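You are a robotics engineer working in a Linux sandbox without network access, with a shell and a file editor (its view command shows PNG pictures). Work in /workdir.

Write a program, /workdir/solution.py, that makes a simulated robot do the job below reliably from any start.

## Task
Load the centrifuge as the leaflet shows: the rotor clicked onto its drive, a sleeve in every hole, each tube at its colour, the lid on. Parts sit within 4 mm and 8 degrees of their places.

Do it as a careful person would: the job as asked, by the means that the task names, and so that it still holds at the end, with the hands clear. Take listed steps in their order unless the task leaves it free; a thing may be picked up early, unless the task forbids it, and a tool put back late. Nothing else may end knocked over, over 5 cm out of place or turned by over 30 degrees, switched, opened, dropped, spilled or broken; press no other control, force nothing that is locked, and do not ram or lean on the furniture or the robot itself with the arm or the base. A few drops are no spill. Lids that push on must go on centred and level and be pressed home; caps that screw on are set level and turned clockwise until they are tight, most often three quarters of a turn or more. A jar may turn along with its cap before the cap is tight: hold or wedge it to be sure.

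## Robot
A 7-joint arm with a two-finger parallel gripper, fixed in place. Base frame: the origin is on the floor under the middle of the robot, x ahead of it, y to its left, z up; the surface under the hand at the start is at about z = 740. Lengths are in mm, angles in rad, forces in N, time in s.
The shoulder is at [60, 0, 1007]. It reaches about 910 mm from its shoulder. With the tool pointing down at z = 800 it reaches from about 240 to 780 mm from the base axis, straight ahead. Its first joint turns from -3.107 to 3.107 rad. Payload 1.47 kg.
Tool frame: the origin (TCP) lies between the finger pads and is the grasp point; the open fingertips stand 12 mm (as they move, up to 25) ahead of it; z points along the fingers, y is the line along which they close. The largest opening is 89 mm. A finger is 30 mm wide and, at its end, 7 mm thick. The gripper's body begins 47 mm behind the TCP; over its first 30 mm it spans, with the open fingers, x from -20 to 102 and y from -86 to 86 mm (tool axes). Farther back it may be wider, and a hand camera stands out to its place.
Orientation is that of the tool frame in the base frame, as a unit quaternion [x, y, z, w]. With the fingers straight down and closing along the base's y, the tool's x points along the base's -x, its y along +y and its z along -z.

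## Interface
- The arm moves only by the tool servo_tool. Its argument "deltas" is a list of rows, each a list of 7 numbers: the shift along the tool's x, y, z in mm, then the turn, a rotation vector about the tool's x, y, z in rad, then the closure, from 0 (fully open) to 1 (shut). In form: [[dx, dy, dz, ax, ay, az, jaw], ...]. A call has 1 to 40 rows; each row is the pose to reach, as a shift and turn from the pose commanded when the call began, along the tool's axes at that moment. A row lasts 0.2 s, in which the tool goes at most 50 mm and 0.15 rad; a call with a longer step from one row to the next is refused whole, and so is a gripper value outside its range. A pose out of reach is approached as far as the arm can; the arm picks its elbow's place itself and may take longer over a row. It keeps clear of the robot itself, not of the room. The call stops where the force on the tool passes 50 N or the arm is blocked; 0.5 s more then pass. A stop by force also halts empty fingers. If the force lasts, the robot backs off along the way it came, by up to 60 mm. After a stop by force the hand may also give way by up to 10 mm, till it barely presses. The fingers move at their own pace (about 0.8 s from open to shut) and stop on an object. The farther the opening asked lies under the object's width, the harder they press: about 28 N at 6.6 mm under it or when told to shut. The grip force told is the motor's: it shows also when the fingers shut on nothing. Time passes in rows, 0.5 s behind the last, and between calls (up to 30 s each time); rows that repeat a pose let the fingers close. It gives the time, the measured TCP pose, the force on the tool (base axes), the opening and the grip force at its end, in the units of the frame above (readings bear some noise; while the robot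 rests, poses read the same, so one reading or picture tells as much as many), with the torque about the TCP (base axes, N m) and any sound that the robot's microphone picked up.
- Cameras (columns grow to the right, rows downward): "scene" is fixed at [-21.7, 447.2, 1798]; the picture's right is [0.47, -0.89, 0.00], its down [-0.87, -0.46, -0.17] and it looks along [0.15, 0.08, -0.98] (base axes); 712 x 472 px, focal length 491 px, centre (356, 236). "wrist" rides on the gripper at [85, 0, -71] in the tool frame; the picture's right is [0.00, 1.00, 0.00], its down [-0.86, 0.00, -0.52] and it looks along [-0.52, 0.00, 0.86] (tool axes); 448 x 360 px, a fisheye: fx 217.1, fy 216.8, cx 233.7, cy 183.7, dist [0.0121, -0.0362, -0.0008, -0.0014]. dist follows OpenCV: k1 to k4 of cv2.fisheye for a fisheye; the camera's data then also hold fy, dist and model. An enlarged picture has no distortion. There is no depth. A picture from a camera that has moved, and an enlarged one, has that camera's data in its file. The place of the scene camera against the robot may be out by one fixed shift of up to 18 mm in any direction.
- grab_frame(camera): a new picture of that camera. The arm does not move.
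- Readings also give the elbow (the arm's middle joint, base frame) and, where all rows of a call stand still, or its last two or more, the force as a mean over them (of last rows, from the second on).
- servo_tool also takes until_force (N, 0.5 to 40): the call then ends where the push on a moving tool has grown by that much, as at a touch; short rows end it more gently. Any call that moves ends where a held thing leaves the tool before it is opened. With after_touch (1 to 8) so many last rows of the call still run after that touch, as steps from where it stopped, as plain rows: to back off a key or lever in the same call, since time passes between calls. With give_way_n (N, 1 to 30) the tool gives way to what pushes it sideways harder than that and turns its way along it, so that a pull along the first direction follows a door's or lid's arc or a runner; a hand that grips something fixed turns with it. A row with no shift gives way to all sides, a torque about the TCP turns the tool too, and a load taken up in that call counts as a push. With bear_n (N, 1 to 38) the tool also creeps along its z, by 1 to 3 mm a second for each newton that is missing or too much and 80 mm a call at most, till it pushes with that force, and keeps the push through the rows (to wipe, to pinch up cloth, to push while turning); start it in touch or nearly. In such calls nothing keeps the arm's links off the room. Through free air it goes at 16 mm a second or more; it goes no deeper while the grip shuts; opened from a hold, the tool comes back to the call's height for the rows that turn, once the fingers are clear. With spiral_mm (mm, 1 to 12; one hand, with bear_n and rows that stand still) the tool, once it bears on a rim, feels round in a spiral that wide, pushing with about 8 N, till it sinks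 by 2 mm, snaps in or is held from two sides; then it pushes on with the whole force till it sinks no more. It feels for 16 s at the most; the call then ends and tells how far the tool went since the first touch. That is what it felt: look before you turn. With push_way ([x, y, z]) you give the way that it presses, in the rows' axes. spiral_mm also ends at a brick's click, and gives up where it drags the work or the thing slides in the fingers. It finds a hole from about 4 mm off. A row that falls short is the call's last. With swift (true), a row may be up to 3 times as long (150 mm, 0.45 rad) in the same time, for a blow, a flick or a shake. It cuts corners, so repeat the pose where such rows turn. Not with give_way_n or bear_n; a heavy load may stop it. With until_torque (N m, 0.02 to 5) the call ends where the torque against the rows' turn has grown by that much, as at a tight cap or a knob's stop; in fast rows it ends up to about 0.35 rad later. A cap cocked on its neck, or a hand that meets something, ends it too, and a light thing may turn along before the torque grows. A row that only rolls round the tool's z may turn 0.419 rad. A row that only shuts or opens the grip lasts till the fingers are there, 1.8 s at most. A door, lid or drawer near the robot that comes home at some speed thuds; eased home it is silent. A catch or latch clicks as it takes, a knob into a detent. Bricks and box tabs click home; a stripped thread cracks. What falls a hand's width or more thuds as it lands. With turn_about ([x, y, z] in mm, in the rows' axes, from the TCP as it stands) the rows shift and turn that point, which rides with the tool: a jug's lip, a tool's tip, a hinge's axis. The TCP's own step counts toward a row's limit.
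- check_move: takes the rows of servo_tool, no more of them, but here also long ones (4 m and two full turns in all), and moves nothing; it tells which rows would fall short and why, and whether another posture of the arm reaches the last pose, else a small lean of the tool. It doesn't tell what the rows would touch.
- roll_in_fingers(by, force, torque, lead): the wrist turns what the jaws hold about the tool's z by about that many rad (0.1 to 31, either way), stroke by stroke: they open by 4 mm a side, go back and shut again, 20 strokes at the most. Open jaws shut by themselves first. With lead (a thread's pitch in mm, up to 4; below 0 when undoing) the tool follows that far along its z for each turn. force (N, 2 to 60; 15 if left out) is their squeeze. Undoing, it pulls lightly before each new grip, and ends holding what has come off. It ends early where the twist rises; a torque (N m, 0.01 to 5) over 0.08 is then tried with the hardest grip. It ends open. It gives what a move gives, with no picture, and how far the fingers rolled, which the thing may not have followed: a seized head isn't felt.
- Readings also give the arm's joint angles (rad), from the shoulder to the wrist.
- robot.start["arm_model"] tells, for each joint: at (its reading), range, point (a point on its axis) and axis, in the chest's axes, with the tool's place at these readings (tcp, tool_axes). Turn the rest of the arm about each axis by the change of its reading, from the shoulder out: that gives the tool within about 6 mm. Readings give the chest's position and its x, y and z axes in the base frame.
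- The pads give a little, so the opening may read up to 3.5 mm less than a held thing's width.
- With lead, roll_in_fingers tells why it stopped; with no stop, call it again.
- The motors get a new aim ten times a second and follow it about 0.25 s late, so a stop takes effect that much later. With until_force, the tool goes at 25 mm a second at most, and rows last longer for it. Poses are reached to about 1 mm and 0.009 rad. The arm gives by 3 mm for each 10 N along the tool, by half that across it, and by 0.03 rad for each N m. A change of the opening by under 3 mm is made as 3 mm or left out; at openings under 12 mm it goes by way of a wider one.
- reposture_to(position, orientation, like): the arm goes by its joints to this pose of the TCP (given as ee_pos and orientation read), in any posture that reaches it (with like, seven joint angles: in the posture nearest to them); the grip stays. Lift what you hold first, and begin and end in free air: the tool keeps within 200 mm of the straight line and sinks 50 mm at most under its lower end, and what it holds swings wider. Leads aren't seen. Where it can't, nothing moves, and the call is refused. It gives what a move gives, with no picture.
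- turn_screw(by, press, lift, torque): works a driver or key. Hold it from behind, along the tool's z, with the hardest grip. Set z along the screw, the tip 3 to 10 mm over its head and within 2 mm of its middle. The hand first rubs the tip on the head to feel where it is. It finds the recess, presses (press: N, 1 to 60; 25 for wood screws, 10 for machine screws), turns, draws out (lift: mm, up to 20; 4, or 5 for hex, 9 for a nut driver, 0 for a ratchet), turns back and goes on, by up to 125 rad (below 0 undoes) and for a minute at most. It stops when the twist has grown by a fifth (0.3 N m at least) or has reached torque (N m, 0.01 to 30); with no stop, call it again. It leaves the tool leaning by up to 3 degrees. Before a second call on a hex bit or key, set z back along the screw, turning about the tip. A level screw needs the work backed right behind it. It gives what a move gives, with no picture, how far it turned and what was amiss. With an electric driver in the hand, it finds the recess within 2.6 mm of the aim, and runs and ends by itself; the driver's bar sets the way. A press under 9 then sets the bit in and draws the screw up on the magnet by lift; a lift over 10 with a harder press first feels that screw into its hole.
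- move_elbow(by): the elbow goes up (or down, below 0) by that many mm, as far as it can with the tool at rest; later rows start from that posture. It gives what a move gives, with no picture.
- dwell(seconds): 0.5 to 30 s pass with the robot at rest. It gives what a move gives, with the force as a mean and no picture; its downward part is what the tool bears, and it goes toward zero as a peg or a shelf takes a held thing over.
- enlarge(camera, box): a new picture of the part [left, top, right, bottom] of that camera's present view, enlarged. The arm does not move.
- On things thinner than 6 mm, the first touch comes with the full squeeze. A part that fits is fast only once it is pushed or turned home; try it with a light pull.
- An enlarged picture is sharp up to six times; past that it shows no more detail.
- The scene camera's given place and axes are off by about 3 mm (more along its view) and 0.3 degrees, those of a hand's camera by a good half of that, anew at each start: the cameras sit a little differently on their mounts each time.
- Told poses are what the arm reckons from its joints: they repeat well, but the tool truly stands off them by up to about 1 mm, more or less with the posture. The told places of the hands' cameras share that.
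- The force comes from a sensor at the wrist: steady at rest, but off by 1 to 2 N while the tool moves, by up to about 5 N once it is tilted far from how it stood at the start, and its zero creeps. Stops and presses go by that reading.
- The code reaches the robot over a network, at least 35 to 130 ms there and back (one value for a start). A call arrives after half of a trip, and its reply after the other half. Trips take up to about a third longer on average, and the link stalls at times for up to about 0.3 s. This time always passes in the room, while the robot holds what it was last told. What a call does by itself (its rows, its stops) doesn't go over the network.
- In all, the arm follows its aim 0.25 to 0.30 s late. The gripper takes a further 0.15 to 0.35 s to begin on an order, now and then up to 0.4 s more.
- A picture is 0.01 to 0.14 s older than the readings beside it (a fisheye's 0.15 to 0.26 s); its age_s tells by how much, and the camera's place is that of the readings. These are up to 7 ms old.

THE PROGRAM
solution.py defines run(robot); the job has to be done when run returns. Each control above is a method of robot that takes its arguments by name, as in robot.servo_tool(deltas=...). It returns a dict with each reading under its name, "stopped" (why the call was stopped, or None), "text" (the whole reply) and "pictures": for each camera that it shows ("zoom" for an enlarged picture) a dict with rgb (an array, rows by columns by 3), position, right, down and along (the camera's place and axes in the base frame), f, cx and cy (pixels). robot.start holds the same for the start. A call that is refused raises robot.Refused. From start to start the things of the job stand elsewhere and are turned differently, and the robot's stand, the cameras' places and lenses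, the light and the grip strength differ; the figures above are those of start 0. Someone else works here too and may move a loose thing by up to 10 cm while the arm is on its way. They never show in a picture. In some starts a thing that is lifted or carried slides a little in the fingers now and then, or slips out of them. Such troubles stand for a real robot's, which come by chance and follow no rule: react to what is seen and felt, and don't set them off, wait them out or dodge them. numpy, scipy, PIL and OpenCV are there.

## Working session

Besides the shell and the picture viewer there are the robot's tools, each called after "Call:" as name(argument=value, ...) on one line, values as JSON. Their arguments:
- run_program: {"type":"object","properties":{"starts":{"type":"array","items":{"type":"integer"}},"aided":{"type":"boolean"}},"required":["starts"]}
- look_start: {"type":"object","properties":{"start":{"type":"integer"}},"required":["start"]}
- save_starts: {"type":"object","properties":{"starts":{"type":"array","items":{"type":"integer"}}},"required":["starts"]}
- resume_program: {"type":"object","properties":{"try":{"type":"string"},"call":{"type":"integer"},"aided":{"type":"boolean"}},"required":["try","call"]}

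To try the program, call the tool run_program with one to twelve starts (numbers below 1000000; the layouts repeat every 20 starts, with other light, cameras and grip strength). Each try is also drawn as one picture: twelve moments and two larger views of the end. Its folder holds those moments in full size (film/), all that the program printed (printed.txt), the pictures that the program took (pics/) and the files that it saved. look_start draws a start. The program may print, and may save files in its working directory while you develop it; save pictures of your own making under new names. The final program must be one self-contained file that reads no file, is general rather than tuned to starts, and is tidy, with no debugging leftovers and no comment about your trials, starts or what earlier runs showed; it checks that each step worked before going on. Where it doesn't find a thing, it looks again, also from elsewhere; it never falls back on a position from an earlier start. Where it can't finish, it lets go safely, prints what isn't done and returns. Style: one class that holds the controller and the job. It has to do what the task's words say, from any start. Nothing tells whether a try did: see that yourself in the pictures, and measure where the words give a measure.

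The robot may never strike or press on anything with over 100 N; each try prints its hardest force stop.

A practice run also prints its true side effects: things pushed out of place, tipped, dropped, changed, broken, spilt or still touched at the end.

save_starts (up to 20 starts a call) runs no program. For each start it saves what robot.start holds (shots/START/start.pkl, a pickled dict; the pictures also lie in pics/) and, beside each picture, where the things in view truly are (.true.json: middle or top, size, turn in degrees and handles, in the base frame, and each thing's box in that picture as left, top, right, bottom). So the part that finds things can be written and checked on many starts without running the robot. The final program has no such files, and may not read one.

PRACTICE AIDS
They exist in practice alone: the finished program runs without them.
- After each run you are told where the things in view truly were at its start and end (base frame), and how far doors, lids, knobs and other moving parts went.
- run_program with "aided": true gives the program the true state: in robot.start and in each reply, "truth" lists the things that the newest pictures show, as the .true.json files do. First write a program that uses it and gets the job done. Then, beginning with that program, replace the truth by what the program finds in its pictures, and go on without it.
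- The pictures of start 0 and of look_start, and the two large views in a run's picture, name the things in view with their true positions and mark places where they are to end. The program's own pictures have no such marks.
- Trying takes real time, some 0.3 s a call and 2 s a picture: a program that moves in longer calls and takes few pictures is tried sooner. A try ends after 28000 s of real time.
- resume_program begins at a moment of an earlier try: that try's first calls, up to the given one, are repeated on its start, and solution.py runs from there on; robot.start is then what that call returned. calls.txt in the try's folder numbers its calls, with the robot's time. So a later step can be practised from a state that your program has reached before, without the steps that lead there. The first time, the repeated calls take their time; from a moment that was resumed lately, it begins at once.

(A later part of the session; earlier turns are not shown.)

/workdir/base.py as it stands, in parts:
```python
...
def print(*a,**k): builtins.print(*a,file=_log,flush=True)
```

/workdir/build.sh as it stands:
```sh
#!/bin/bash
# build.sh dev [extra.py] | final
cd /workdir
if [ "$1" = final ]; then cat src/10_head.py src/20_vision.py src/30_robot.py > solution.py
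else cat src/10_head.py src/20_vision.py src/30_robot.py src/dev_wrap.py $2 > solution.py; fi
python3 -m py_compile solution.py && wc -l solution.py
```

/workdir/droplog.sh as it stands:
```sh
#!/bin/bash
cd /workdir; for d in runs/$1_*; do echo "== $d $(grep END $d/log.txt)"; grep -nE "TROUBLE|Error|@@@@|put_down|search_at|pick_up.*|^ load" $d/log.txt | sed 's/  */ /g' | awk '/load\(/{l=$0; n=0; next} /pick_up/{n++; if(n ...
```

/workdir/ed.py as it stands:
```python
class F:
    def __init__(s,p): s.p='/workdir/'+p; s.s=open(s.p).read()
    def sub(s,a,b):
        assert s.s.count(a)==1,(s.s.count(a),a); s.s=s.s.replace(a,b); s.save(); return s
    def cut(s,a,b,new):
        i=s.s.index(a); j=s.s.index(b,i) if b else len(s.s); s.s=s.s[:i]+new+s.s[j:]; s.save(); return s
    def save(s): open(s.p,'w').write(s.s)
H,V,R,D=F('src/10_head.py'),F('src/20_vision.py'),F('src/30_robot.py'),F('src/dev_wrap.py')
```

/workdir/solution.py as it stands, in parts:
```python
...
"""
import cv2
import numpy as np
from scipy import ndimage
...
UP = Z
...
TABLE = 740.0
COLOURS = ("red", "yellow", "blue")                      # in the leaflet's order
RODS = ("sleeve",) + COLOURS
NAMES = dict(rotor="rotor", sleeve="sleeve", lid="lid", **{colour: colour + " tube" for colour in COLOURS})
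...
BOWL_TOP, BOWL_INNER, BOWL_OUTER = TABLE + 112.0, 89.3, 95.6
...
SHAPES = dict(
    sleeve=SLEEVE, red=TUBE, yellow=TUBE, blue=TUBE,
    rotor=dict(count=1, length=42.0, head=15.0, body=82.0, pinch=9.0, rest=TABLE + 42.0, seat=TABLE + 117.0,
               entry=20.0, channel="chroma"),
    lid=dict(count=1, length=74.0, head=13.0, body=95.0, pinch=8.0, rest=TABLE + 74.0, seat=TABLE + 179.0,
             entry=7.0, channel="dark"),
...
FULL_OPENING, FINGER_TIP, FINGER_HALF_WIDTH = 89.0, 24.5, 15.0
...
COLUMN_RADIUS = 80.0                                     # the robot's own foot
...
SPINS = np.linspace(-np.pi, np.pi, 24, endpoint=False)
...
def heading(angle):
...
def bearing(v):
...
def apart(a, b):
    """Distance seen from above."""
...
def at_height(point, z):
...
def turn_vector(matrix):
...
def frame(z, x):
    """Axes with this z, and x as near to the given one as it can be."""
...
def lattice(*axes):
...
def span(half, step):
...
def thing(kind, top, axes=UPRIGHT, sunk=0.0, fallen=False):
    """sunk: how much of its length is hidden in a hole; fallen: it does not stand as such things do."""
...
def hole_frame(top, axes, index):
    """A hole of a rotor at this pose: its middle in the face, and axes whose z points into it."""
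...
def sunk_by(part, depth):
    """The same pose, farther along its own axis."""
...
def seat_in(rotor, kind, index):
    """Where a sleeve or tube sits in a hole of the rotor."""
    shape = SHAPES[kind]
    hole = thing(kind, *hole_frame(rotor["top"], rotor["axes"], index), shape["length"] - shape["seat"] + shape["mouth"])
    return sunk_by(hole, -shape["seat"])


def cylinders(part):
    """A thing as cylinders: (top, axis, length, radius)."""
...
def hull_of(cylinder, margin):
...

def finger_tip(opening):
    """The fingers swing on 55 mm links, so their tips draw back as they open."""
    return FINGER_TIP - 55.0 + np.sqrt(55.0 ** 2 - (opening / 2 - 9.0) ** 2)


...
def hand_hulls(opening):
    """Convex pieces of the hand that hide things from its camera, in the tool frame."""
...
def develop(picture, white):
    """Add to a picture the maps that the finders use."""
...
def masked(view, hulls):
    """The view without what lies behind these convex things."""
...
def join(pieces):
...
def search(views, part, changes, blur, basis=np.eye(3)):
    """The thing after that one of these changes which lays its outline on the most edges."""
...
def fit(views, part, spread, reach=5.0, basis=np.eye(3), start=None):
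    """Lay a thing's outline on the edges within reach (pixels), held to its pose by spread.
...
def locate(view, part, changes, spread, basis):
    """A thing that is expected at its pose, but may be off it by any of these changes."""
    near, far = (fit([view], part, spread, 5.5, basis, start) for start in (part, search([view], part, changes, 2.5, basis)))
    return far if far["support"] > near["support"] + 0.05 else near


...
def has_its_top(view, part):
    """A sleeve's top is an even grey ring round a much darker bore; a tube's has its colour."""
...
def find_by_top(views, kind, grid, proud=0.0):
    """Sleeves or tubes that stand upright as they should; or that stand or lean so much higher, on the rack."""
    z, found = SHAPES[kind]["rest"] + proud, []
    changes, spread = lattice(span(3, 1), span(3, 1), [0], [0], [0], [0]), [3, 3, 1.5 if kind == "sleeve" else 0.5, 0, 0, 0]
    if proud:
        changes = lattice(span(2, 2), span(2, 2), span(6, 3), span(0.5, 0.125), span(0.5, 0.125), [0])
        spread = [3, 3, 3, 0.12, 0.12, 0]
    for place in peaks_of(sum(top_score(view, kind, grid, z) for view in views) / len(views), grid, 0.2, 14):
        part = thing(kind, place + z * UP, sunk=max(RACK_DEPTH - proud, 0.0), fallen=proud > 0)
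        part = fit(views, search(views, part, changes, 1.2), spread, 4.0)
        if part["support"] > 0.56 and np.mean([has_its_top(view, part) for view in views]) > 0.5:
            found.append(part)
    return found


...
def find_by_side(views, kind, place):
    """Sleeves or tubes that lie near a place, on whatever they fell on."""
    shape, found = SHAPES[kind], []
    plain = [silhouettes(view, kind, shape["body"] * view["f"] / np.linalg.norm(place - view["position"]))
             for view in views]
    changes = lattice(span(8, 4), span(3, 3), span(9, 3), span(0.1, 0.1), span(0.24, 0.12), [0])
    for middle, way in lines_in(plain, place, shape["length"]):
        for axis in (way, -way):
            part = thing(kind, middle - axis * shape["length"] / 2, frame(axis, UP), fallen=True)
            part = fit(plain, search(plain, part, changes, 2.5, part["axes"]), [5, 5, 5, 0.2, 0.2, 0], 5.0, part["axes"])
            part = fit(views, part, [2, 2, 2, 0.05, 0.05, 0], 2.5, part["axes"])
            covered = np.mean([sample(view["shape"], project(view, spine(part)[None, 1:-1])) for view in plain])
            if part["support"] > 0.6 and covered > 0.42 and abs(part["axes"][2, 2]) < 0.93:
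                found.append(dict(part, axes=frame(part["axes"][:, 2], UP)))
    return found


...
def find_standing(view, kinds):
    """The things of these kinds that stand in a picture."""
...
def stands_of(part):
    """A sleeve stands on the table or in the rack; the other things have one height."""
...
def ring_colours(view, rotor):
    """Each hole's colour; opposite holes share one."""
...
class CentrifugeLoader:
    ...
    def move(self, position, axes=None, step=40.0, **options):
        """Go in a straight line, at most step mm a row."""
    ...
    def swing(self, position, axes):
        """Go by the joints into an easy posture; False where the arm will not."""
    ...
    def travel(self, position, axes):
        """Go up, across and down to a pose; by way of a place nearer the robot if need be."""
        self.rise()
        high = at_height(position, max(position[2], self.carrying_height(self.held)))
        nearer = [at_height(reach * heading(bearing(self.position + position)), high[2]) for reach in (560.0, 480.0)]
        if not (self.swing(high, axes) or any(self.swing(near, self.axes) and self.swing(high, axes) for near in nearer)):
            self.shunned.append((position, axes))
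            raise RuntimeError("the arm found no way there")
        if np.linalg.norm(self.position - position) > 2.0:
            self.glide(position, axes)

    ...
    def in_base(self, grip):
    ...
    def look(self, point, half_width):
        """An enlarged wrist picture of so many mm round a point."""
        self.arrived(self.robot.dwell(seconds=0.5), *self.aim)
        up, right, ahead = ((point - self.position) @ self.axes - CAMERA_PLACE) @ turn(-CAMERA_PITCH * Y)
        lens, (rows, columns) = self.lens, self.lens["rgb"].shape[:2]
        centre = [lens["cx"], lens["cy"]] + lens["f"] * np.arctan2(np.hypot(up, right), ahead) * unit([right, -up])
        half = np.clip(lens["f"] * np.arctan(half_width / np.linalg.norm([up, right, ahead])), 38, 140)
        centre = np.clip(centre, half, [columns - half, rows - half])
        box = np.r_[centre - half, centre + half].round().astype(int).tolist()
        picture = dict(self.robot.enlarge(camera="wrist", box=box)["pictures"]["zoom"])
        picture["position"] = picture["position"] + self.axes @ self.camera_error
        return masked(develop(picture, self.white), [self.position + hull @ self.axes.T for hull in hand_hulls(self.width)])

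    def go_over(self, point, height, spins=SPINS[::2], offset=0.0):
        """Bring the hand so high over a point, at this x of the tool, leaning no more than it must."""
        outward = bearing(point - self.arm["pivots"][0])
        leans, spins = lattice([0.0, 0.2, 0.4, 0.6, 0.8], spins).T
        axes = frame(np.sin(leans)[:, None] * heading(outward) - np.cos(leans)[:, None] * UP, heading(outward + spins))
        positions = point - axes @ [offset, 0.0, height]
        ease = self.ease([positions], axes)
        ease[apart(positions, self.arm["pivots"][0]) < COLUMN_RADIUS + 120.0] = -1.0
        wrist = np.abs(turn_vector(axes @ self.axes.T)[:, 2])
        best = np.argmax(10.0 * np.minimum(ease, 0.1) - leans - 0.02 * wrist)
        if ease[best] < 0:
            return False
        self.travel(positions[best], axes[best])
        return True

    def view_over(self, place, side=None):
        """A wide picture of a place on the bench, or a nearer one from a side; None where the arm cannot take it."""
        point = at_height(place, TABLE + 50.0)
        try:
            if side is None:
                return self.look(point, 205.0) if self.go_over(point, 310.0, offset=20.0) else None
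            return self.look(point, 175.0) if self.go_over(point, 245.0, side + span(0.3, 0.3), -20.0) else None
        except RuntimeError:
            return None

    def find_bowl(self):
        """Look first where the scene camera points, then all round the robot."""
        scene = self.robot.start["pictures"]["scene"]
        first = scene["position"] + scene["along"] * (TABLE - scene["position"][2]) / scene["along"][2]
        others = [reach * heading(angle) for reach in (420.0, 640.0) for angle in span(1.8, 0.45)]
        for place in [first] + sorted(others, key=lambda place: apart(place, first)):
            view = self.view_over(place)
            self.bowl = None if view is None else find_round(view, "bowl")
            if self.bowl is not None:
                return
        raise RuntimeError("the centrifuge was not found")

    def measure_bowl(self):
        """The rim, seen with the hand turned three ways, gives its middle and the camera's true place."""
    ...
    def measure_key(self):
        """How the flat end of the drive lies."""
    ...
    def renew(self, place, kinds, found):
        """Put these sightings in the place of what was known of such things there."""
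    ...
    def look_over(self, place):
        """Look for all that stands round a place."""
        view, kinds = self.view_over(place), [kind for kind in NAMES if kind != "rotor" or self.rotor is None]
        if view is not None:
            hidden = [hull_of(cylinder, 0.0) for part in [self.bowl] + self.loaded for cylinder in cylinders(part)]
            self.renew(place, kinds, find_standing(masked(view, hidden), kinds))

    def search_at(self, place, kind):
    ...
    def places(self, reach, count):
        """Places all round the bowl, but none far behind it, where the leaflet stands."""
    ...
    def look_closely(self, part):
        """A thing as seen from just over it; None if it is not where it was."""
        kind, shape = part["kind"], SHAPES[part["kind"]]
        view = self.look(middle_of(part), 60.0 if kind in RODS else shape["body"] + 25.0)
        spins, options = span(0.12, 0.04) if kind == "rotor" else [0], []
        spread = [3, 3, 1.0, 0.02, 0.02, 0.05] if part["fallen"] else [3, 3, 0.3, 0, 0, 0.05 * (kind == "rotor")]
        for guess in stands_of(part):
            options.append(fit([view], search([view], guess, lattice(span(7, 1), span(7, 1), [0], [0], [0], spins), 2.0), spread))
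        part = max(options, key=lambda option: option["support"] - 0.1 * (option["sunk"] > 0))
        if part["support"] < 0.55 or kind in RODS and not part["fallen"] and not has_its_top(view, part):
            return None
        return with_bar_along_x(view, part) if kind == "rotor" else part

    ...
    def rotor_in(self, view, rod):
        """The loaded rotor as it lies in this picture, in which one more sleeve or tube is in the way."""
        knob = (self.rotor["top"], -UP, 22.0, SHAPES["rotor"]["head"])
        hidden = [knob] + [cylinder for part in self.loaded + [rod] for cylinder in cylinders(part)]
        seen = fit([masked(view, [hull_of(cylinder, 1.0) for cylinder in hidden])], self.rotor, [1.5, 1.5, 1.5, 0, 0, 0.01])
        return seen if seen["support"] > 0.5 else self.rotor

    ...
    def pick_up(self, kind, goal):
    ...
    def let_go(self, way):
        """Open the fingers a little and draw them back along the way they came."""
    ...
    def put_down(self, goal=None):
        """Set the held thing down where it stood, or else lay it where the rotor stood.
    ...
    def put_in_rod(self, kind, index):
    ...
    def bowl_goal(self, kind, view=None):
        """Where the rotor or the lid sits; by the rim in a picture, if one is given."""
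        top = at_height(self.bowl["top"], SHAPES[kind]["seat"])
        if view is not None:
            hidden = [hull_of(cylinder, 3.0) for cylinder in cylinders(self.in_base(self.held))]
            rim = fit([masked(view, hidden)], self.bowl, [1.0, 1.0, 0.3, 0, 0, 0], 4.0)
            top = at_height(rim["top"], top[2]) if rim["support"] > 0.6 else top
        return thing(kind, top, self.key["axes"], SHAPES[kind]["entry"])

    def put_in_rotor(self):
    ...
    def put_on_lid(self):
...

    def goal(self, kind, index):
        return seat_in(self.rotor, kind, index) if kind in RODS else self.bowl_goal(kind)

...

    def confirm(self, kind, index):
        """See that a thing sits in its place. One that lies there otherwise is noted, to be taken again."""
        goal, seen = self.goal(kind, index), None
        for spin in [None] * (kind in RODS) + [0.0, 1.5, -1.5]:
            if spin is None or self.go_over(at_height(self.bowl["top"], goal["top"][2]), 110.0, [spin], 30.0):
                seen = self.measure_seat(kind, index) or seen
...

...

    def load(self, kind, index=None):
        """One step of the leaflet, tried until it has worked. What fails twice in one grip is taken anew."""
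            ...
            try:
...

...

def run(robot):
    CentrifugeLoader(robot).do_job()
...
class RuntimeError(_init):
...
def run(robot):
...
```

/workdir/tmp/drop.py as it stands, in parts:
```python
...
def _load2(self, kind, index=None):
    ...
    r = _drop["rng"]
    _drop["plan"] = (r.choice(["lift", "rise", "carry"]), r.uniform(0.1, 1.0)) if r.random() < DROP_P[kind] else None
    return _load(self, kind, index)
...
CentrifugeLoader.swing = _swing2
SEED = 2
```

```bash
cd /workdir && ./droplog.sh 033; python3 check.py 033
```

```text
== runs/033_start13  END t 628.4 calls 428
> 30: load(rotor, None)
59: @@@@@@ DROP rotor (np.str_('rise'), 0.1338169916112862) [352.3 294. 841.8]
63: @@@@@@ LIES 
64: !!!!!! TROUBLE it left the fingers
65: pick_up(rotor, <roto
80: search_at([352.4 294.2 841.5 > 122: load(sleeve, 0)
137: @@@@@@ DROP sleeve (np.str_('lift'), 0.21683064729883583) [439.8 -99.2 825.6]
141: @@@@@@ LIES 
> 361: load(red, 0)
376: @@@@@@ DROP red (np.str_('rise'), 0.9367551416458103) [ 487.8 -147.2 983.6]
380: @@@@@@ LIES 
381: !!!!!! TROUBLE it left the fingers
382: pick_up(red, <red [
383: search_at([ 488.1 -147.1 98 > 583: load(blue, 4)
598: @@@@@@ DROP blue (np.str_('rise'), 0.8477333418743493) [ 485.4 -193.1 989.5]
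602: @@@@@@ LIES blue sample tube [485.0, -198.0, 779.0] tilt89
603: !!!!!! TROUBLE it left the fingers
604: pick_up(blue, <blue
605: search_at([ 485.4 -193.4 98 == runs/033_start16  END t 745.9 calls 482
> 160: load(sleeve, 2)
179: @@@@@@ DROP sleeve (np.str_('carry'), 0.18788823266428298) [364.6 281.5 970.5]
183: @@@@@@ LIES tube sleeve [400.0, 191.0, 752.0] tilt87
184: !!!!!! TROUBLE it left the fingers
185: pick_up(sleeve, <sl
186: search_at([364.5 281.3 970. > 463: load(yellow, 2)
477: @@@@@@ DROP yellow (np.str_('lift'), 0.7495366763823569) [536.3 375.8 860.5]
481: @@@@@@ LIES 
482: !!!!!! TROUBLE it left the fingers
483: pick_up(yellow, <ye
484: search_at([536.5 376.2 861. > 602: load(blue, 4)
617: @@@@@@ DROP blue (np.str_('rise'), 0.7729596715521898) [504.5 340.3 979.6]
621: @@@@@@ LIES blue sample tube [454.0, 385.0, 778.0] tilt89
622: !!!!!! TROUBLE it left the fingers
623: pick_up(blue, <blue
624: search_at([504.5 340.4 979. 646: !!!!!! TROUBLE the hand has no room to put it in
649: !!!!!! TROUBLE the hand has no room to put it in
650: put_down(<blue [305.6 507.5 879.3] ax[ 11 41 -91]>)
667: pick_up(blue, <blue
668: search_at([ 28.1 551.6 813. == runs/033_start3  END t 645.3 calls 434
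> 163: load(sleeve, 2)
177: @@@@@@ DROP sleeve (np.str_('lift'), 0.779257762462967) [428. 386.2 845.2]
181: @@@@@@ LIES 
182: !!!!!! TROUBLE it left the fingers
183: pick_up(sleeve, <sl
184: search_at([428.3 386.5 845. > 343: load(red, 0)
358: @@@@@@ DROP red (np.str_('rise'), 0.16651525015208846) [497.8 454.6 890.4]
362: @@@@@@ LIES 
363: !!!!!! TROUBLE it left the fingers
364: pick_up(red, <red [
365: search_at([497.8 454.5 890. > 408: load(red, 3)
422: @@@@@@ DROP red (np.str_('lift'), 0.2666671001478075) [497.4 453.4 844.6]
426: @@@@@@ LIES 
> 526: load(blue, 1)
544: @@@@@@ DROP blue (np.str_('carry'), 0.6214686946942491) [ 362.5 524. 1011. ]
548: @@@@@@ LIES blue sample tube [346.0, 536.0, 856.0] tilt70
549: !!!!!! TROUBLE it left the fingers
574: pick_up(blue, <blue
575: search_at([269.5 554.7 989. 033_start13 rotor z836 | sleeve 6 r57-58 z830-830 | red 2 r52-52 z842-842 a[0 0] | yellow 2 r52-52 z842-842 a[60 60] | blue 2 r52-52 z842-842 a[120 120] 
033_start16 rotor z836 | sleeve 6 r57-58 z830-831 | red 2 r52-52 z842-842 a[-1  0] | yellow 2 r52-52 z842-842 a[61 60] | blue 2 r52-52 z842-842 a[120 120] 
033_start3 rotor z836 | sleeve 6 r57-58 z830-831 | red 2 r52-52 z842-842 a[-1  0] | yellow 2 r52-52 z842-842 a[61 59] | blue 2 r52-53 z842-842 a[120 119] 
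```

```bash
cd /workdir && sed -n '632,720p' runs/033_start16/log.txt | grep -vE "fit\(|has_its|repos|find_standing" | cut -c1-230; echo; sed -n '583,612p' runs/033_start3/log.txt | grep -vE "fit\(|has_its|repos|find_standing" | cut -c1-230
```

```text
     plan_grasp(<blue [421.2 409.1 780.3] ax[ 79 -62  -1] FALLEN s=0.94>, <blue [305.6 507.5 879.3] ax[ 11  41 -91]>) -> (-1.00, [455.5 382.2 801.6], z[ 28 -22 -94]x-38) [2.1s]
     plan_grasp(<blue [421.2 409.1 780.3] ax[ 79 -62  -1] FALLEN s=0.94>, None) -> (3.50, [422.7 408.  800.9], z[-11   9 -99]x-38) [1.8s]
     #411 servo t=622.8 p=[499.2, 359.2, 1035.4] F=[-1.0, 0.3, 1.0] w=31.8   
     #413 servo t=627.9 p=[423.5, 407.6, 841.4] F=[-0.8, 0.5, 1.8] w=31.8   
     look_closely(<blue [421.2 409.1 780.3] ax[ 79 -62  -1] FALLEN s=0.94>)
      -> <blue [420.8 409.7 778.2] ax[ 79 -62  -4] FALLEN s=0.94>
     #416 servo t=631.5 p=[421.9, 408.1, 798.6] F=[-1.1, 0.2, 1.4] w=31.8 {'until_force': 5.0}  
     #417 servo t=633.4 p=[421.9, 408.1, 798.8] F=[-1.1, 0.3, 1.6] w=17.8   
     #418 servo t=634.7 p=[422.3, 408.2, 833.3] F=[-0.5, 0.1, 1.3] w=17.8   
     #419 servo t=636.4 p=[422.1, 408.1, 1011.4] F=[-0.8, 0.4, 0.8] w=17.8   
   put_in_rod(blue, 4)
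     plan_placing(<blue [ 1.1 -0.  20.7] ax[ 99   0 -10]>, <blue [305.6 507.5 879.3] ax[ 11  41 -91]>) -> (-20.37, [290.4 520.1 885.8], z[ 71 -70 -12]x61) [0.0s]
     !!!!!! TROUBLE the hand has no room to put it in
   put_in_rod(blue, 4)
     plan_placing(<blue [ 1.1 -0.  20.7] ax[ 99   0 -10]>, <blue [305.6 507.5 879.3] ax[ 11  41 -91]>) -> (-20.37, [290.4 520.1 885.8], z[ 71 -70 -12]x61) [0.0s]
     !!!!!! TROUBLE the hand has no room to put it in
   put_down(<blue [305.6 507.5 879.3] ax[ 11  41 -91]>)
     measure_held()
      -> pic421
     HELD blue shift [-0.5 -0.4  0.5] turn [-0.2  0.3 -0.6] pitch 84
     plan_grasp(<blue [109.4 551.5 748.8] ax[-100    0    0] FALLEN>, <blue [305.6 507.5 879.3] ax[ 11  41 -91]>) -> (-0.38, [ 98.1 551.5 770.6], z[-36   0 -93]x-180) [1.8s]
     plan_grasp(<blue [103.9 572.  748.8] ax[-87 -50   0] FALLEN>, <blue [305.6 507.5 879.3] ax[ 11  41 -91]>) -> (0.28, [ 97.9 568.6 770.6], z[-47 -27 -84]x-150) [1.6s]
     plan_grasp(<blue [ 88.9 587.  748.8] ax[-50 -87   0] FALLEN>, <blue [305.6 507.5 879.3] ax[ 11  41 -91]>) -> (-0.38, [ 83.2 577.3 770.6], z[-18 -31 -93]x-120) [1.5s]
     plan_grasp(<blue [ 47.9 587.  748.8] ax[ 50 -87   0] FALLEN>, <blue [305.6 507.5 879.3] ax[ 11  41 -91]>) -> (-0.38, [ 53.5 577.3 770.6], z[ 18 -31 -93]x-60) [1.4s]
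     plan_grasp(<blue [ 32.9 572.  748.8] ax[ 87 -50   0] FALLEN>, <blue [305.6 507.5 879.3] ax[ 11  41 -91]>) -> (0.28, [ 38.8 568.6 770.6], z[ 47 -27 -84]x-30) [1.6s]
     plan_grasp(<blue [ 27.4 551.5 748.8] ax[100   0   0] FALLEN>, <blue [305.6 507.5 879.3] ax[ 11  41 -91]>) -> (1.09, [ 25.9 551.5 768.1], z[ 83   0 -56]x0) [1.6s]
     #423 servo t=652.5 p=[28.0, 552.4, 814.0] F=[-0.8, 0.6, 1.3] w=17.8   
     #424 servo t=655.3 p=[28.1, 552.3, 768.2] F=[-0.7, 0.8, 1.5] w=17.8 {'until_force': 5.0} stopped in row 10: the force on the tool changed by as much as was ask 
     #425 servo t=656.8 p=[28.1, 552.3, 768.2] F=[-0.7, 0.6, 1.2] w=24.4   
     #426 servo t=658.1 p=[28.1, 551.6, 813.1] F=[-0.5, 0.3, 1.2] w=24.4   
   pick_up(blue, <blue [305.6 507.5 879.3] ax[ 11  41 -91]>)
     search_at([ 28.1 551.6 813.1], blue)
       look_over([ 28.1 551.6 813.1])
         #427 servo t=659.6 p=[28.4, 551.8, 939.1] F=[-0.9, 0.2, 1.0] w=24.4   
       find_anyhow((pic433, pic436, pic439), blue) -> (<blue [ 26.8 551.7 751.2] ax[100   0  -5] FALLEN s=0.97>, <blue [107.  551.5 743.4] ax[-99   0  13] FALLEN s=0.66>) [5.8s]
     plan_grasp(<blue [ 26.8 551.7 751.2] ax[100   0  -5] FALLEN s=0.97>, <blue [305.6 507.5 879.3] ax[ 11  41 -91]>) -> (5.01, [ 30.5 551.7 772. ], z[ 66   0 -75]x-0) [0.2s]
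     #440 servo t=682.7 p=[10.1, 542.4, 1035.0] F=[-1.0, 0.7, 1.0] w=31.1   
     #442 servo t=689.6 p=[30.3, 551.9, 812.9] F=[-0.7, 0.0, 2.5] w=31.1   
     look_closely(<blue [ 26.8 551.7 751.2] ax[100   0  -5] FALLEN s=0.97>)
      -> <blue [ 28.  551.6 751.1] ax[100   0  -5] FALLEN s=0.99>
     #445 servo t=693.2 p=[31.1, 551.5, 771.9] F=[0.2, 0.3, 2.4] w=31.1 {'until_force': 5.0}  
     #446 servo t=695.1 p=[31.1, 551.6, 771.6] F=[0.0, 0.1, 2.3] w=17.8   
     #447 servo t=696.4 p=[31.5, 551.1, 807.0] F=[-0.3, 0.1, 1.9] w=17.8   
     #448 servo t=698.4 p=[30.9, 551.7, 1011.4] F=[-0.5, 0.4, 1.9] w=17.8   
   put_in_rod(blue, 4)
     plan_placing(<blue [-15.8  -0.   13.4] ax[72  0 70]>, <blue [305.6 507.5 879.3] ax[ 11  41 -91]>) -> (6.69, [309.3 521.5 896.9], z[ -9 -34 -94]x75) [0.0s]
     #450 servo t=703.0 p=[301.6, 493.4, 960.6] F=[0.1, 0.9, 0.3] w=17.8   
     measure_held()
      -> pic452
     HELD blue shift [-2.   0.4  0.1] turn [ 0.3  1.1 -0.3] pitch 46
     #455 servo t=706.5 p=[301.2, 494.5, 961.0] F=[-0.3, 0.9, 0.3] w=17.8   
     #456 servo t=710.1 p=[308.8, 524.0, 895.5] F=[0.1, 0.6, 0.5] w=17.8 {'until_force': 9.0}  
     #457 servo t=711.8 p=[308.9, 523.8, 895.5] F=[-0.4, 0.5, 0.4] w=24.8   
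     #458 servo t=713.3 p=[303.6, 505.3, 936.4] F=[-0.2, 0.8, 0.2] w=24.8   
   confirm(blue, 4)
     measure_seat(blue, 4)
      -> <blue [305.6 506.8 879.9] ax[ 11  41 -91] off=0.5 s=0.98>
    -> True
 load(lid, None)
   pick_up(lid, <lid [296.5 473.2 919. ] ax[   0    0 -100]>)
     plan_grasp(<lid [231.7 692.3 816.3] ax[   0    0 -100] s=0.93>, <lid [296.5 473.2 919. ] ax[   0    0 -100]>) -> (5.04, [231.8 692.7 826.3], z[  5  19 -98]x75) [0.1s]
     #461 servo t=716.3 p=[303.7, 505.5, 936.5] F=[-0.1, 0.6, 0.3] w=39.6   
     #463 servo t=720.0 p=[232.3, 692.6, 866.8] F=[-0.7, 0.1, 1.9] w=39.6   
     look_closely(<lid [231.7 692.3 816.3] ax[   0    0 -100] s=0.93>)
      -> <lid [233.2 693.1 814. ] ax[   0    0 -100] s=0.73>
     #466 servo t=722.9 p=[233.0, 693.0, 851.1] F=[-0.3, -0.2, 2.2] w=39.6   
     #467 servo t=724.7 p=[233.1, 693.7, 824.1] F=[-0.6, 0.0, 1.9] w=39.6 {'until_force': 5.0}  

     plan_grasp(<blue [383.8 543.3 871.1] ax[-91 -18 -37] FALLEN s=0.74>, <blue [289.  510.4 879.3] ax[-10 -41 -91]>) -> (3.72, [375.3 536.1 889. ], z[-42  11 -90]x-158) [0.3s]
     #371 servo t=554.5 p=[254.6, 568.1, 1034.8] F=[-0.4, 0.3, -0.1] w=32.0   
     #373 servo t=558.0 p=[378.1, 526.8, 929.1] F=[-0.3, 0.5, -0.4] w=32.0   
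     look_closely(<blue [383.8 543.3 871.1] ax[-91 -18 -37] FALLEN s=0.74>)
      -> <blue [383.2 542.2 873.1] ax[-91 -17 -38] FALLEN s=0.89>
     #376 servo t=561.5 p=[374.6, 535.4, 890.8] F=[0.3, 0.3, -0.2] w=32.0 {'until_force': 5.0}  
     #377 servo t=563.4 p=[374.7, 535.3, 890.9] F=[0.3, 0.1, -0.1] w=18.0   
     #378 servo t=565.5 p=[374.4, 535.0, 925.6] F=[0.1, 2.1, 0.1] w=18.0   
     #379 servo t=566.9 p=[374.6, 534.3, 1011.0] F=[0.3, 0.1, -0.6] w=18.0   
   put_in_rod(blue, 1)
     plan_placing(<blue [-16.2  -0.   13.1] ax[71  0 71]>, <blue [289.  510.4 879.3] ax[-10 -41 -91]>) -> (5.90, [290.8 495.5 896.8], z[-10  35 -93]x-93) [0.0s]
     #381 servo t=575.5 p=[297.8, 523.7, 959.9] F=[0.1, 0.1, -0.3] w=18.0   
     measure_held()
      -> pic383
     HELD blue shift [ 1.  -0.2  0. ] turn [ 0. -2. -0.] pitch 45
     #386 servo t=579.1 p=[298.4, 526.0, 959.9] F=[0.2, -0.1, -0.4] w=18.0   
     #387 servo t=582.8 p=[290.5, 496.0, 895.5] F=[-0.8, -0.4, 0.5] w=18.0 {'until_force': 9.0}  
     #388 servo t=584.3 p=[290.5, 495.9, 895.3] F=[0.2, 0.3, -0.1] w=24.5   
     #389 servo t=585.5 p=[295.4, 514.5, 935.5] F=[0.0, 0.2, -0.8] w=24.5   
   confirm(blue, 1)
     measure_seat(blue, 1)
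```

```bash
cd /workdir && python3 - <<'E'
import sys; sys.path.insert(0,'/workdir')
from ed import *
R.cut('''    def go_over(self''','''    def find_bowl''','''    def go_over(self, point, height, spins=SPINS[::2], offset=0.0):
        """Bring the empty hand so high over a point, at this x of the tool; False where it cannot go."""
        outward = bearing(point - self.arm["pivots"][0])
        leans, spins = lattice([0.0, 0.2, 0.4, 0.6, 0.8], spins).T
        axes = frame(np.outer(np.sin(leans), heading(outward)) - np.outer(np.cos(leans), UP), heading(outward + spins))
        positions = point - axes @ [offset, 0.0, height]
        ease = self.ease([positions], axes)
        ease[apart(positions, self.arm["pivots"][0]) < COLUMN_RADIUS + 120.0] = -1.0
        wrist = np.abs(turn_vector(axes @ self.axes.T)[:, 2])
        best = np.argmax(10.0 * np.minimum(ease, 0.1) - leans - 0.02 * wrist)
        if ease[best] < 0:
            return False
        try:
            self.travel(positions[best], axes[best])
        except RuntimeError:
            return False
        return True

    def view_over(self, place, side=None):
        """A wide picture of a place on the bench, or a nearer one from a side; None if it is out of reach."""
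        point = at_height(place, TABLE + 50.0)
        if side is None:
            return self.look(point, 205.0) if self.go_over(point, 310.0, offset=20.0) else None
        return self.look(point, 175.0) if self.go_over(point, 245.0, side + span(0.3, 0.3), -20.0) else None

''')
R.cut('''    def goal(self, kind, index):''','''    def confirm(''','''    # ------------------------------------------------------------ checking

    def goal(self, kind, index):
        return seat_in(self.rotor, kind, index) if kind in RODS else self.bowl_goal(kind)

    def measure_seat(self, kind, index):
        """A thing as it lies at or over its place, and how far off it is; None if it is not seen there."""
        goal = self.goal(kind, index)
        if kind in RODS:
            view = self.look(goal["top"], 80.0)
            goal = seat_in(self.rotor_in(view, goal), kind, index)
            changes = lattice(span(1, 1), span(1, 1), np.arange(-30, 4), [0], [0], [0])
            seen = locate(view, goal, changes, [0.5, 0.5, 2, 0.01, 0.01, 0], goal["axes"])
            plain = seen["support"] > 0.45 and has_its_top(view, seen)
        else:
            view = self.look(goal["top"], SHAPES[kind]["body"] + 10.0)
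            spins, tilt = (span(0.52, 0.04), 0.0) if kind == "rotor" else ([0], 0.05)
            changes = lattice(span(6, 3), span(6, 3), np.arange(-18, 4, 3), [0], [0], spins)
            seen = locate(view, goal, changes, [2, 2, 3, tilt, tilt, 0.05], goal["axes"])
            plain = seen["support"] > 0.6
        if kind == "rotor":
            seen["colours"] = ring_colours(view, seen)
        return dict(seen, off=np.linalg.norm(seen["top"] - goal["top"])) if plain else None

''')
R.cut('''    def load(self''','''def run(robot)''','''    def put_in(self, kind, index):
        if kind in RODS:
            self.put_in_rod(kind, index)
        elif kind == "rotor":
            self.put_in_rotor()
        else:
            self.put_on_lid()

    def load(self, kind, index=None):
        """One step of the leaflet, tried until it has worked. What fails twice in one grip is taken anew."""
        goal, tries = self.goal(kind, index), 0
        for _ in range(16):
            trouble = "it is not seen in its place"
            try:
                if self.held is not None and tries >= 2:
                    self.put_down(goal)
                if self.held is None:
                    tries = 0
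                    self.pick_up(kind, goal)
                tries += 1
                self.put_in(kind, index)
            except RuntimeError as error:
                trouble = error
            over_bowl = apart(self.position, self.bowl["top"]) < BOWL_OUTER + 30.0
            if tries and self.held is None and over_bowl and self.confirm(kind, index):
                return
        raise RuntimeError(f"the {NAMES[kind]}: {trouble}")

    def do_job(self):
        steps = ["the rotor", "the sleeves"] + [f"the {colour} tubes" for colour in COLOURS] + ["the lid"]
        try:
            self.find_bowl()
            self.measure_bowl()
            self.measure_key()
            for place in self.places(230.0, 6):
                self.look_over(place)
            self.load("rotor")
            self.spare_place = self.origin["top"]
            steps.pop(0)
            for kind in RODS:
                for index, colour in enumerate(self.rotor["colours"]):
                    if kind in ("sleeve", colour):
                        self.load(kind, index)
                steps.pop(0)
            self.load("lid")
        except (RuntimeError, LookupError, self.robot.Refused) as trouble:
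            print(f"Not done: {', '.join(steps)}; {trouble}.")
        finally:
            self.stand_clear()

    def stand_clear(self):
        """Set down what is still held, if need be on what lies under it, and lift the hand away."""
        with suppress(RuntimeError, self.robot.Refused):
            if self.held is not None:
                self.put_down()
        with suppress(RuntimeError, self.robot.Refused):
            if self.held is not None:
                self.move(at_height(self.aim[0], TABLE + FINGER_TIP), step=8.0, until_force=4.0)
                self.let_go(-UP)
        with suppress(RuntimeError, self.robot.Refused):
            self.move(at_height(self.aim[0], max(self.position[2], SHAPES["lid"]["seat"] + 80.0)))


''')
H.sub('import cv2\n','from contextlib import suppress\n\nimport cv2\n')
E
./build.sh final; awk 'length>120{print FILENAME":"FNR": "length}' src/[123]*.py; python3 -m pyflakes solution.py; python3 -m black --version
```

```text
1340 solution.py
src/10_head.py:163: 121
src/20_vision.py:222: 125
src/20_vision.py:320: 124
src/20_vision.py:370: 121
src/30_robot.py:94: 122
src/30_robot.py:201: 124
src/30_robot.py:307: 130
src/30_robot.py:328: 124
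python3.13: No module named pyflakes
python3.13: No module named black
```

```bash
cd /workdir && python3 - <<'E'
import sys; sys.path.insert(0,'/workdir')
from ed import *
H.sub('''    hole = thing(kind, *hole_frame(rotor["top"], rotor["axes"], index), shape["length"] - shape["seat"] + shape["mouth"])
    return sunk_by(hole, -shape["seat"])''','''    sunk = shape["length"] - shape["seat"] + shape["mouth"]
    return sunk_by(thing(kind, *hole_frame(rotor["top"], rotor["axes"], index), sunk), -shape["seat"])''')
V.sub('''    near, far = (fit([view], part, spread, 5.5, basis, start) for start in (part, search([view], part, changes, 2.5, basis)))
''','''    starts = (part, search([view], part, changes, 2.5, basis))
    near, far = (fit([view], part, spread, 5.5, basis, start) for start in starts)
''')
V.sub('''    changes, spread = lattice(span(3, 1), span(3, 1), [0], [0], [0], [0]), [3, 3, 1.5 if kind == "sleeve" else 0.5, 0, 0, 0]
    if proud:
        changes = lattice(span(2, 2), span(2, 2), span(6, 3), span(0.5, 0.125), span(0.5, 0.125), [0])
        spread = [3, 3, 3, 0.12, 0.12, 0]
''','''    if proud:
        changes = lattice(span(2, 2), span(2, 2), span(6, 3), span(0.5, 0.125), span(0.5, 0.125), [0])
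        spread = [3, 3, 3, 0.12, 0.12, 0]
    else:
        changes = lattice(span(3, 1), span(3, 1), [0], [0], [0], [0])
        spread = [3, 3, 1.5 if kind == "sleeve" else 0.5, 0, 0, 0]
''')
V.sub('''            part = fit(plain, search(plain, part, changes, 2.5, part["axes"]), [5, 5, 5, 0.2, 0.2, 0], 5.0, part["axes"])
''','''            basis = part["axes"]
            part = fit(plain, search(plain, part, changes, 2.5, basis), [5, 5, 5, 0.2, 0.2, 0], 5.0, basis)
''')
R.sub('''        nearer = [at_height(reach * heading(bearing(self.position + position)), high[2]) for reach in (560.0, 480.0)]
        if not (self.swing(high, axes) or any(self.swing(near, self.axes) and self.swing(high, axes) for near in nearer)):
''','''        midway = heading(bearing(self.position + position))
        detours = (self.swing(at_height(reach * midway, high[2]), self.axes) and self.swing(high, axes)
                   for reach in (560.0, 480.0))
        if not (self.swing(high, axes) or any(detours)):
''')
R.sub('''        return masked(develop(picture, self.white), [self.position + hull @ self.axes.T for hull in hand_hulls(self.width)])
''','''        hand = [self.position + hull @ self.axes.T for hull in hand_hulls(self.width)]
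        return masked(develop(picture, self.white), hand)
''')
R.sub('''        spins, options = span(0.12, 0.04) if kind == "rotor" else [0], []
''','''        changes = lattice(span(7, 1), span(7, 1), [0], [0], [0], span(0.12, 0.04) if kind == "rotor" else [0])
''')
R.sub('''        for guess in stands_of(part):
            options.append(fit([view], search([view], guess, lattice(span(7, 1), span(7, 1), [0], [0], [0], spins), 2.0), spread))
''','''        options = [fit([view], search([view], guess, changes, 2.0), spread) for guess in stands_of(part)]
''')
R.sub('''        hidden = [knob] + [cylinder for part in self.loaded + [rod] for cylinder in cylinders(part)]
        seen = fit([masked(view, [hull_of(cylinder, 1.0) for cylinder in hidden])], self.rotor, [1.5, 1.5, 1.5, 0, 0, 0.01])
''','''        hidden = [hull_of(knob, 1.0)] + hulls_of(self.loaded + [rod], 1.0)
        seen = fit([masked(view, hidden)], self.rotor, [1.5, 1.5, 1.5, 0, 0, 0.01])
''')
R.sub('''            hidden = [hull_of(cylinder, 0.0) for part in [self.bowl] + self.loaded for cylinder in cylinders(part)]
            self.renew(place, kinds, find_standing(masked(view, hidden), kinds))
''','''            self.renew(place, kinds, find_standing(masked(view, hulls_of([self.bowl] + self.loaded, 0.0)), kinds))
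''')
R.sub('''            hidden = [hull_of(cylinder, 3.0) for cylinder in cylinders(self.in_base(self.held))]
''','''            hidden = hulls_of([self.in_base(self.held)], 3.0)
''')
H.sub('''def finger_tip(opening):''','''def hulls_of(parts, margin):
    return [hull_of(cylinder, margin) for part in parts for cylinder in cylinders(part)]


def finger_tip(opening):''')
E
./build.sh final; awk 'length>120{print FILENAME":"FNR": "length}' src/[123]*.py
python3 - <<'E'
import ast,re
s=open('/workdir/solution.py').read(); t=ast.parse(s)
names=[n.name for n in ast.walk(t) if isinstance(n,ast.FunctionDef)]+[x.id for n in t.body if isinstance(n,ast.Assign) for tg in n.targets for x in ast.walk(tg) if isinstance(x,ast.Name)]
print('unused:',[n for n in names if len(re.findall(r'\b'+n+r'\b',s))<2])
E
sed -i 's/^SEED = 2/SEED = 3/' tmp/drop.py; sed -i 's/r.uniform(0.1, 1.0)/r.uniform(0.35, 1.0)/; s/\["lift", "rise", "carry"\]/["lift", "rise", "rise", "carry", "carry"]/' tmp/drop.py; ./build.sh dev tmp/drop.py
```

```text
1349 solution.py
unused: ['angle_between', 'run', '__init__', 'X']
1489 solution.py
```

Call:
run_program(starts=[60,61,64,65,66], aided=true)

```text
start 60: the program ran to its end; ended at 1064 s after 677 calls; force stops 0; side effects: none; picture: runs/034_start60/film.png
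truly, at the start (base frame, mm): tube sleeve middle [83.0, 431.0, 771.0], turned 155.0 degrees; red sample tube middle [394.0, 480.0, 785.0], turned -52.0 degrees; tube sleeve middle [211.0, 362.0, 771.0], turned 30.0 degrees; yellow sample tube middle [328.0, 487.0, 785.0], turned -52.0 degrees; tube sleeve middle [189.0, 314.0, 771.0], turned -136.0 degrees; blue sample tube middle [384.0, 414.0, 785.0], turned -52.0 degrees; tube sleeve middle [290.0, 458.0, 775.0], turned -52.0 degrees; red sample tube middle [356.0, 451.0, 785.0], turned -52.0 degrees; tube sleeve middle [318.0, 421.0, 775.0], turned -52.0 degrees; yellow sample tube middle [422.0, 444.0, 785.0], turned -52.0 degrees; tube sleeve middle [346.0, 385.0, 775.0], turned -52.0 degrees; blue sample tube middle [366.0, 516.0, 785.0], turned -52.0 degrees; centrifuge lid middle [112.0, 808.0, 777.0], turned -48.0 degrees; centrifuge rotor middle [-45.0, 658.0, 761.0], turned -132.0 degrees; centrifuge tube rack middle [337.0, 436.0, 755.0], turned -52.0 degrees; tin lid middle [495.0, 226.0, 757.0], turned -45.0 degrees
truly, at the end (base frame, mm): tube sleeve middle [159.0, 547.0, 861.0], turned 126.0 degrees; red sample tube middle [394.0, 480.0, 785.0], turned -52.0 degrees; tube sleeve middle [232.0, 539.0, 831.0], turned 166.0 degrees; yellow sample tube middle [327.0, 487.0, 785.0], turned -52.0 degrees; tube sleeve middle [176.0, 524.0, 830.0], turned 179.0 degrees; blue sample tube middle [384.0, 414.0, 785.0], turned -52.0 degrees; tube sleeve middle [206.0, 636.0, 831.0], turned 63.0 degrees; red sample tube middle [356.0, 450.0, 785.0], turned -52.0 degrees; tube sleeve middle [150.0, 621.0, 830.0], turned 63.0 degrees; yellow sample tube middle [422.0, 443.0, 785.0], turned -52.0 degrees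; tube sleeve middle [135.0, 565.0, 831.0], turned -140.0 degrees; blue sample tube middle [365.0, 516.0, 785.0], turned -52.0 degrees; centrifuge lid middle [112.0, 808.0, 777.0], turned -48.0 degrees; centrifuge rotor middle [191.0, 580.0, 836.0], turned -45.0 degrees; bench centrifuge middle [191.0, 580.0, 796.0], turned -45.0 degrees; black banana plug middle [-147.0, 722.0, 747.0], turned -45.0 degrees
Not done: the sleeves, the red tubes, the yellow tubes, the blue tubes, the lid; no sleeve was found that the hand can take.

start 61: the program ran to its end; ended at 1111 s after 652 calls; force stops 0; side effects: none; picture: runs/034_start61/film.png
truly, at the start (base frame, mm): tube sleeve middle [179.0, 389.0, 771.0], turned 16.0 degrees; red sample tube middle [507.0, 450.0, 785.0], turned -45.0 degrees; tube sleeve middle [259.0, 351.0, 771.0], turned -169.0 degrees; yellow sample tube middle [440.0, 449.0, 785.0], turned -45.0 degrees; tube sleeve middle [388.0, 255.0, 771.0], turned -141.0 degrees; blue sample tube middle [505.0, 384.0, 785.0], turned -45.0 degrees; tube sleeve middle [406.0, 415.0, 775.0], turned -45.0 degrees; red sample tube middle [473.0, 416.0, 785.0], turned -45.0 degrees; tube sleeve middle [439.0, 382.0, 775.0], turned -45.0 degrees; yellow sample tube middle [539.0, 417.0, 785.0], turned -45.0 degrees; tube sleeve middle [471.0, 350.0, 775.0], turned -45.0 degrees; blue sample tube middle [474.0, 483.0, 785.0], turned -45.0 degrees; centrifuge lid middle [212.0, 765.0, 777.0], turned -40.0 degrees; centrifuge rotor middle [52.0, 608.0, 761.0], turned -50.0 degrees; centrifuge tube rack middle [456.0, 399.0, 755.0], turned -45.0 degrees; tin lid middle [601.0, 191.0, 757.0], turned -45.0 degrees
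truly, at the end (base frame, mm): tube sleeve middle [256.0, 585.0, 831.0], turned -13.0 degrees; red sample tube middle [507.0, 450.0, 785.0], turned -45.0 degrees; tube sleeve middle [275.0, 453.0, 883.0], turned -171.0 degrees; yellow sample tube middle [440.0, 448.0, 785.0], turned -45.0 degrees; tube sleeve middle [241.0, 530.0, 830.0], turned -54.0 degrees; blue sample tube middle [505.0, 383.0, 785.0], turned -45.0 degrees; tube sleeve middle [338.0, 504.0, 830.0], turned -89.0 degrees; red sample tube middle [473.0, 416.0, 785.0], turned -45.0 degrees; tube sleeve middle [365.0, 461.0, 833.0], turned -44.0 degrees; yellow sample tube middle [539.0, 417.0, 785.0], turned -45.0 degrees; tube sleeve middle [282.0, 489.0, 830.0], turned -45.0 degrees; blue sample tube middle [474.0, 482.0, 785.0], turned -45.0 degrees; centrifuge lid middle [212.0, 765.0, 777.0], turned -40.0 degrees; centrifuge rotor middle [297.0, 544.0, 836.0], turned -45.0 degrees; black banana plug middle [-41.0, 686.0, 747.0], turned -45.0 degrees; black banana plug middle [-72.0, 717.0, 747.0], turned -45.0 degrees
Not done: the sleeves, the red tubes, the yellow tubes, the blue tubes, the lid; no sleeve was found that the hand can take.

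start 64: the program ran to its end; ended at 629 s after 444 calls; force stops 0; side effects: none; picture: runs/034_start64/film.png
truly, at the start (base frame, mm): tube sleeve middle [86.0, 436.0, 771.0], turned 60.0 degrees; red sample tube middle [408.0, 517.0, 785.0], turned -39.0 degrees; tube sleeve middle [226.0, 342.0, 771.0], turned -140.0 degrees; yellow sample tube middle [342.0, 509.0, 785.0], turned -39.0 degrees; tube sleeve middle [353.0, 376.0, 775.0], turned -39.0 degrees; blue sample tube middle [414.0, 451.0, 785.0], turned -39.0 degrees; tube sleeve middle [312.0, 472.0, 775.0], turned -39.0 degrees; red sample tube middle [378.0, 480.0, 785.0], turned -39.0 degrees; tube sleeve middle [348.0, 443.0, 775.0], turned -39.0 degrees; yellow sample tube middle [444.0, 488.0, 785.0], turned -39.0 degrees; tube sleeve middle [383.0, 414.0, 775.0], turned -39.0 degrees; blue sample tube middle [372.0, 546.0, 785.0], turned -39.0 degrees; centrifuge lid middle [127.0, 799.0, 777.0], turned -45.0 degrees; centrifuge rotor middle [-15.0, 650.0, 761.0], turned 132.0 degrees; tin lid middle [495.0, 226.0, 757.0], turned -45.0 degrees
truly, at the end (base frame, mm): centrifuge lid middle [192.0, 580.0, 882.0], turned -46.0 degrees; bench centrifuge middle [191.0, 580.0, 796.0], turned -45.0 degrees; centrifuge tube rack middle [362.0, 460.0, 755.0], turned -39.0 degrees; leaflet middle [367.0, 864.0, 873.0], turned -47.0 degrees

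start 65: the program ran to its end; ended at 1270 s after 834 calls; force stops 0; side effects: none; picture: runs/034_start65/film.png
truly, at the start (base frame, mm): tube sleeve middle [237.0, 420.0, 771.0], turned -80.0 degrees; red sample tube middle [527.0, 489.0, 785.0], turned -49.0 degrees; tube sleeve middle [418.0, 394.0, 775.0], turned -49.0 degrees; yellow sample tube middle [461.0, 492.0, 785.0], turned -49.0 degrees; tube sleeve middle [317.0, 345.0, 771.0], turned -84.0 degrees; blue sample tube middle [521.0, 422.0, 785.0], turned -49.0 degrees; tube sleeve middle [424.0, 461.0, 775.0], turned -49.0 degrees; red sample tube middle [491.0, 457.0, 785.0], turned -49.0 degrees; tube sleeve middle [455.0, 426.0, 775.0], turned -49.0 degrees; yellow sample tube middle [557.0, 454.0, 785.0], turned -49.0 degrees; tube sleeve middle [485.0, 391.0, 775.0], turned -49.0 degrees; blue sample tube middle [497.0, 523.0, 785.0], turned -49.0 degrees; centrifuge lid middle [260.0, 797.0, 777.0], turned -43.0 degrees; centrifuge rotor middle [96.0, 653.0, 761.0], turned -30.0 degrees; tin lid middle [636.0, 226.0, 757.0], turned -45.0 degrees; centrifuge tube rack middle [473.0, 442.0, 755.0], turned -49.0 degrees
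truly, at the end (base frame, mm): centrifuge lid middle [333.0, 580.0, 882.0], turned -43.0 degrees; bench centrifuge middle [332.0, 580.0, 796.0], turned -45.0 degrees; centrifuge tube rack middle [473.0, 441.0, 755.0], turned -49.0 degrees; leaflet middle [576.0, 824.0, 873.0], turned -51.0 degrees

start 66: the program ran to its end; ended at 1188 s after 719 calls; force stops 0; side effects: none; picture: runs/034_start66/film.png
truly, at the start (base frame, mm): tube sleeve middle [300.0, 104.0, 771.0], turned 128.0 degrees; red sample tube middle [563.0, -144.0, 785.0], turned -94.0 degrees; tube sleeve middle [355.0, -63.0, 771.0], turned 11.0 degrees; yellow sample tube middle [518.0, -95.0, 785.0], turned -94.0 degrees; tube sleeve middle [416.0, -180.0, 775.0], turned -94.0 degrees; blue sample tube middle [512.0, -186.0, 785.0], turned -94.0 degrees; tube sleeve middle [470.0, -91.0, 775.0], turned -94.0 degrees; red sample tube middle [515.0, -140.0, 785.0], turned -94.0 degrees; tube sleeve middle [467.0, -137.0, 775.0], turned -94.0 degrees; yellow sample tube middle [560.0, -190.0, 785.0], turned -94.0 degrees; tube sleeve middle [464.0, -183.0, 775.0], turned -94.0 degrees; blue sample tube middle [566.0, -98.0, 785.0], turned -94.0 degrees; centrifuge lid middle [629.0, 289.0, 777.0], turned -97.0 degrees; centrifuge rotor middle [392.0, 299.0, 761.0], turned -102.0 degrees; tin lid middle [460.0, -390.0, 757.0], turned -90.0 degrees; centrifuge tube rack middle [491.0, -139.0, 755.0], turned -94.0 degrees
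truly, at the end (base frame, mm): tube sleeve middle [545.0, 47.0, 830.0], turned 156.0 degrees; red sample tube middle [562.0, -144.0, 785.0], turned -94.0 degrees; tube sleeve middle [455.0, -46.0, 752.0], turned -86.0 degrees; yellow sample tube middle [517.0, -95.0, 785.0], turned -94.0 degrees; tube sleeve middle [545.0, 104.0, 830.0], turned -126.0 degrees; blue sample tube middle [511.0, -187.0, 785.0], turned -94.0 degrees; tube sleeve middle [495.0, 133.0, 830.0], turned 38.0 degrees; red sample tube middle [514.0, -141.0, 785.0], turned -94.0 degrees; tube sleeve middle [445.0, 46.0, 830.0], turned -164.0 degrees; yellow sample tube middle [559.0, -190.0, 785.0], turned -94.0 degrees; tube sleeve middle [495.0, 18.0, 830.0], turned -158.0 degrees; blue sample tube middle [565.0, -98.0, 785.0], turned -94.0 degrees; centrifuge lid middle [629.0, 289.0, 777.0], turned -97.0 degrees; centrifuge rotor middle [495.0, 75.0, 836.0], turned -90.0 degrees; black test lead middle [500.0, 436.0, 743.0]; yellow test lead middle [500.0, 525.0, 743.0]
Not done: the sleeves, the red tubes, the yellow tubes, the blue tubes, the lid; no sleeve was found that the hand can take.
```

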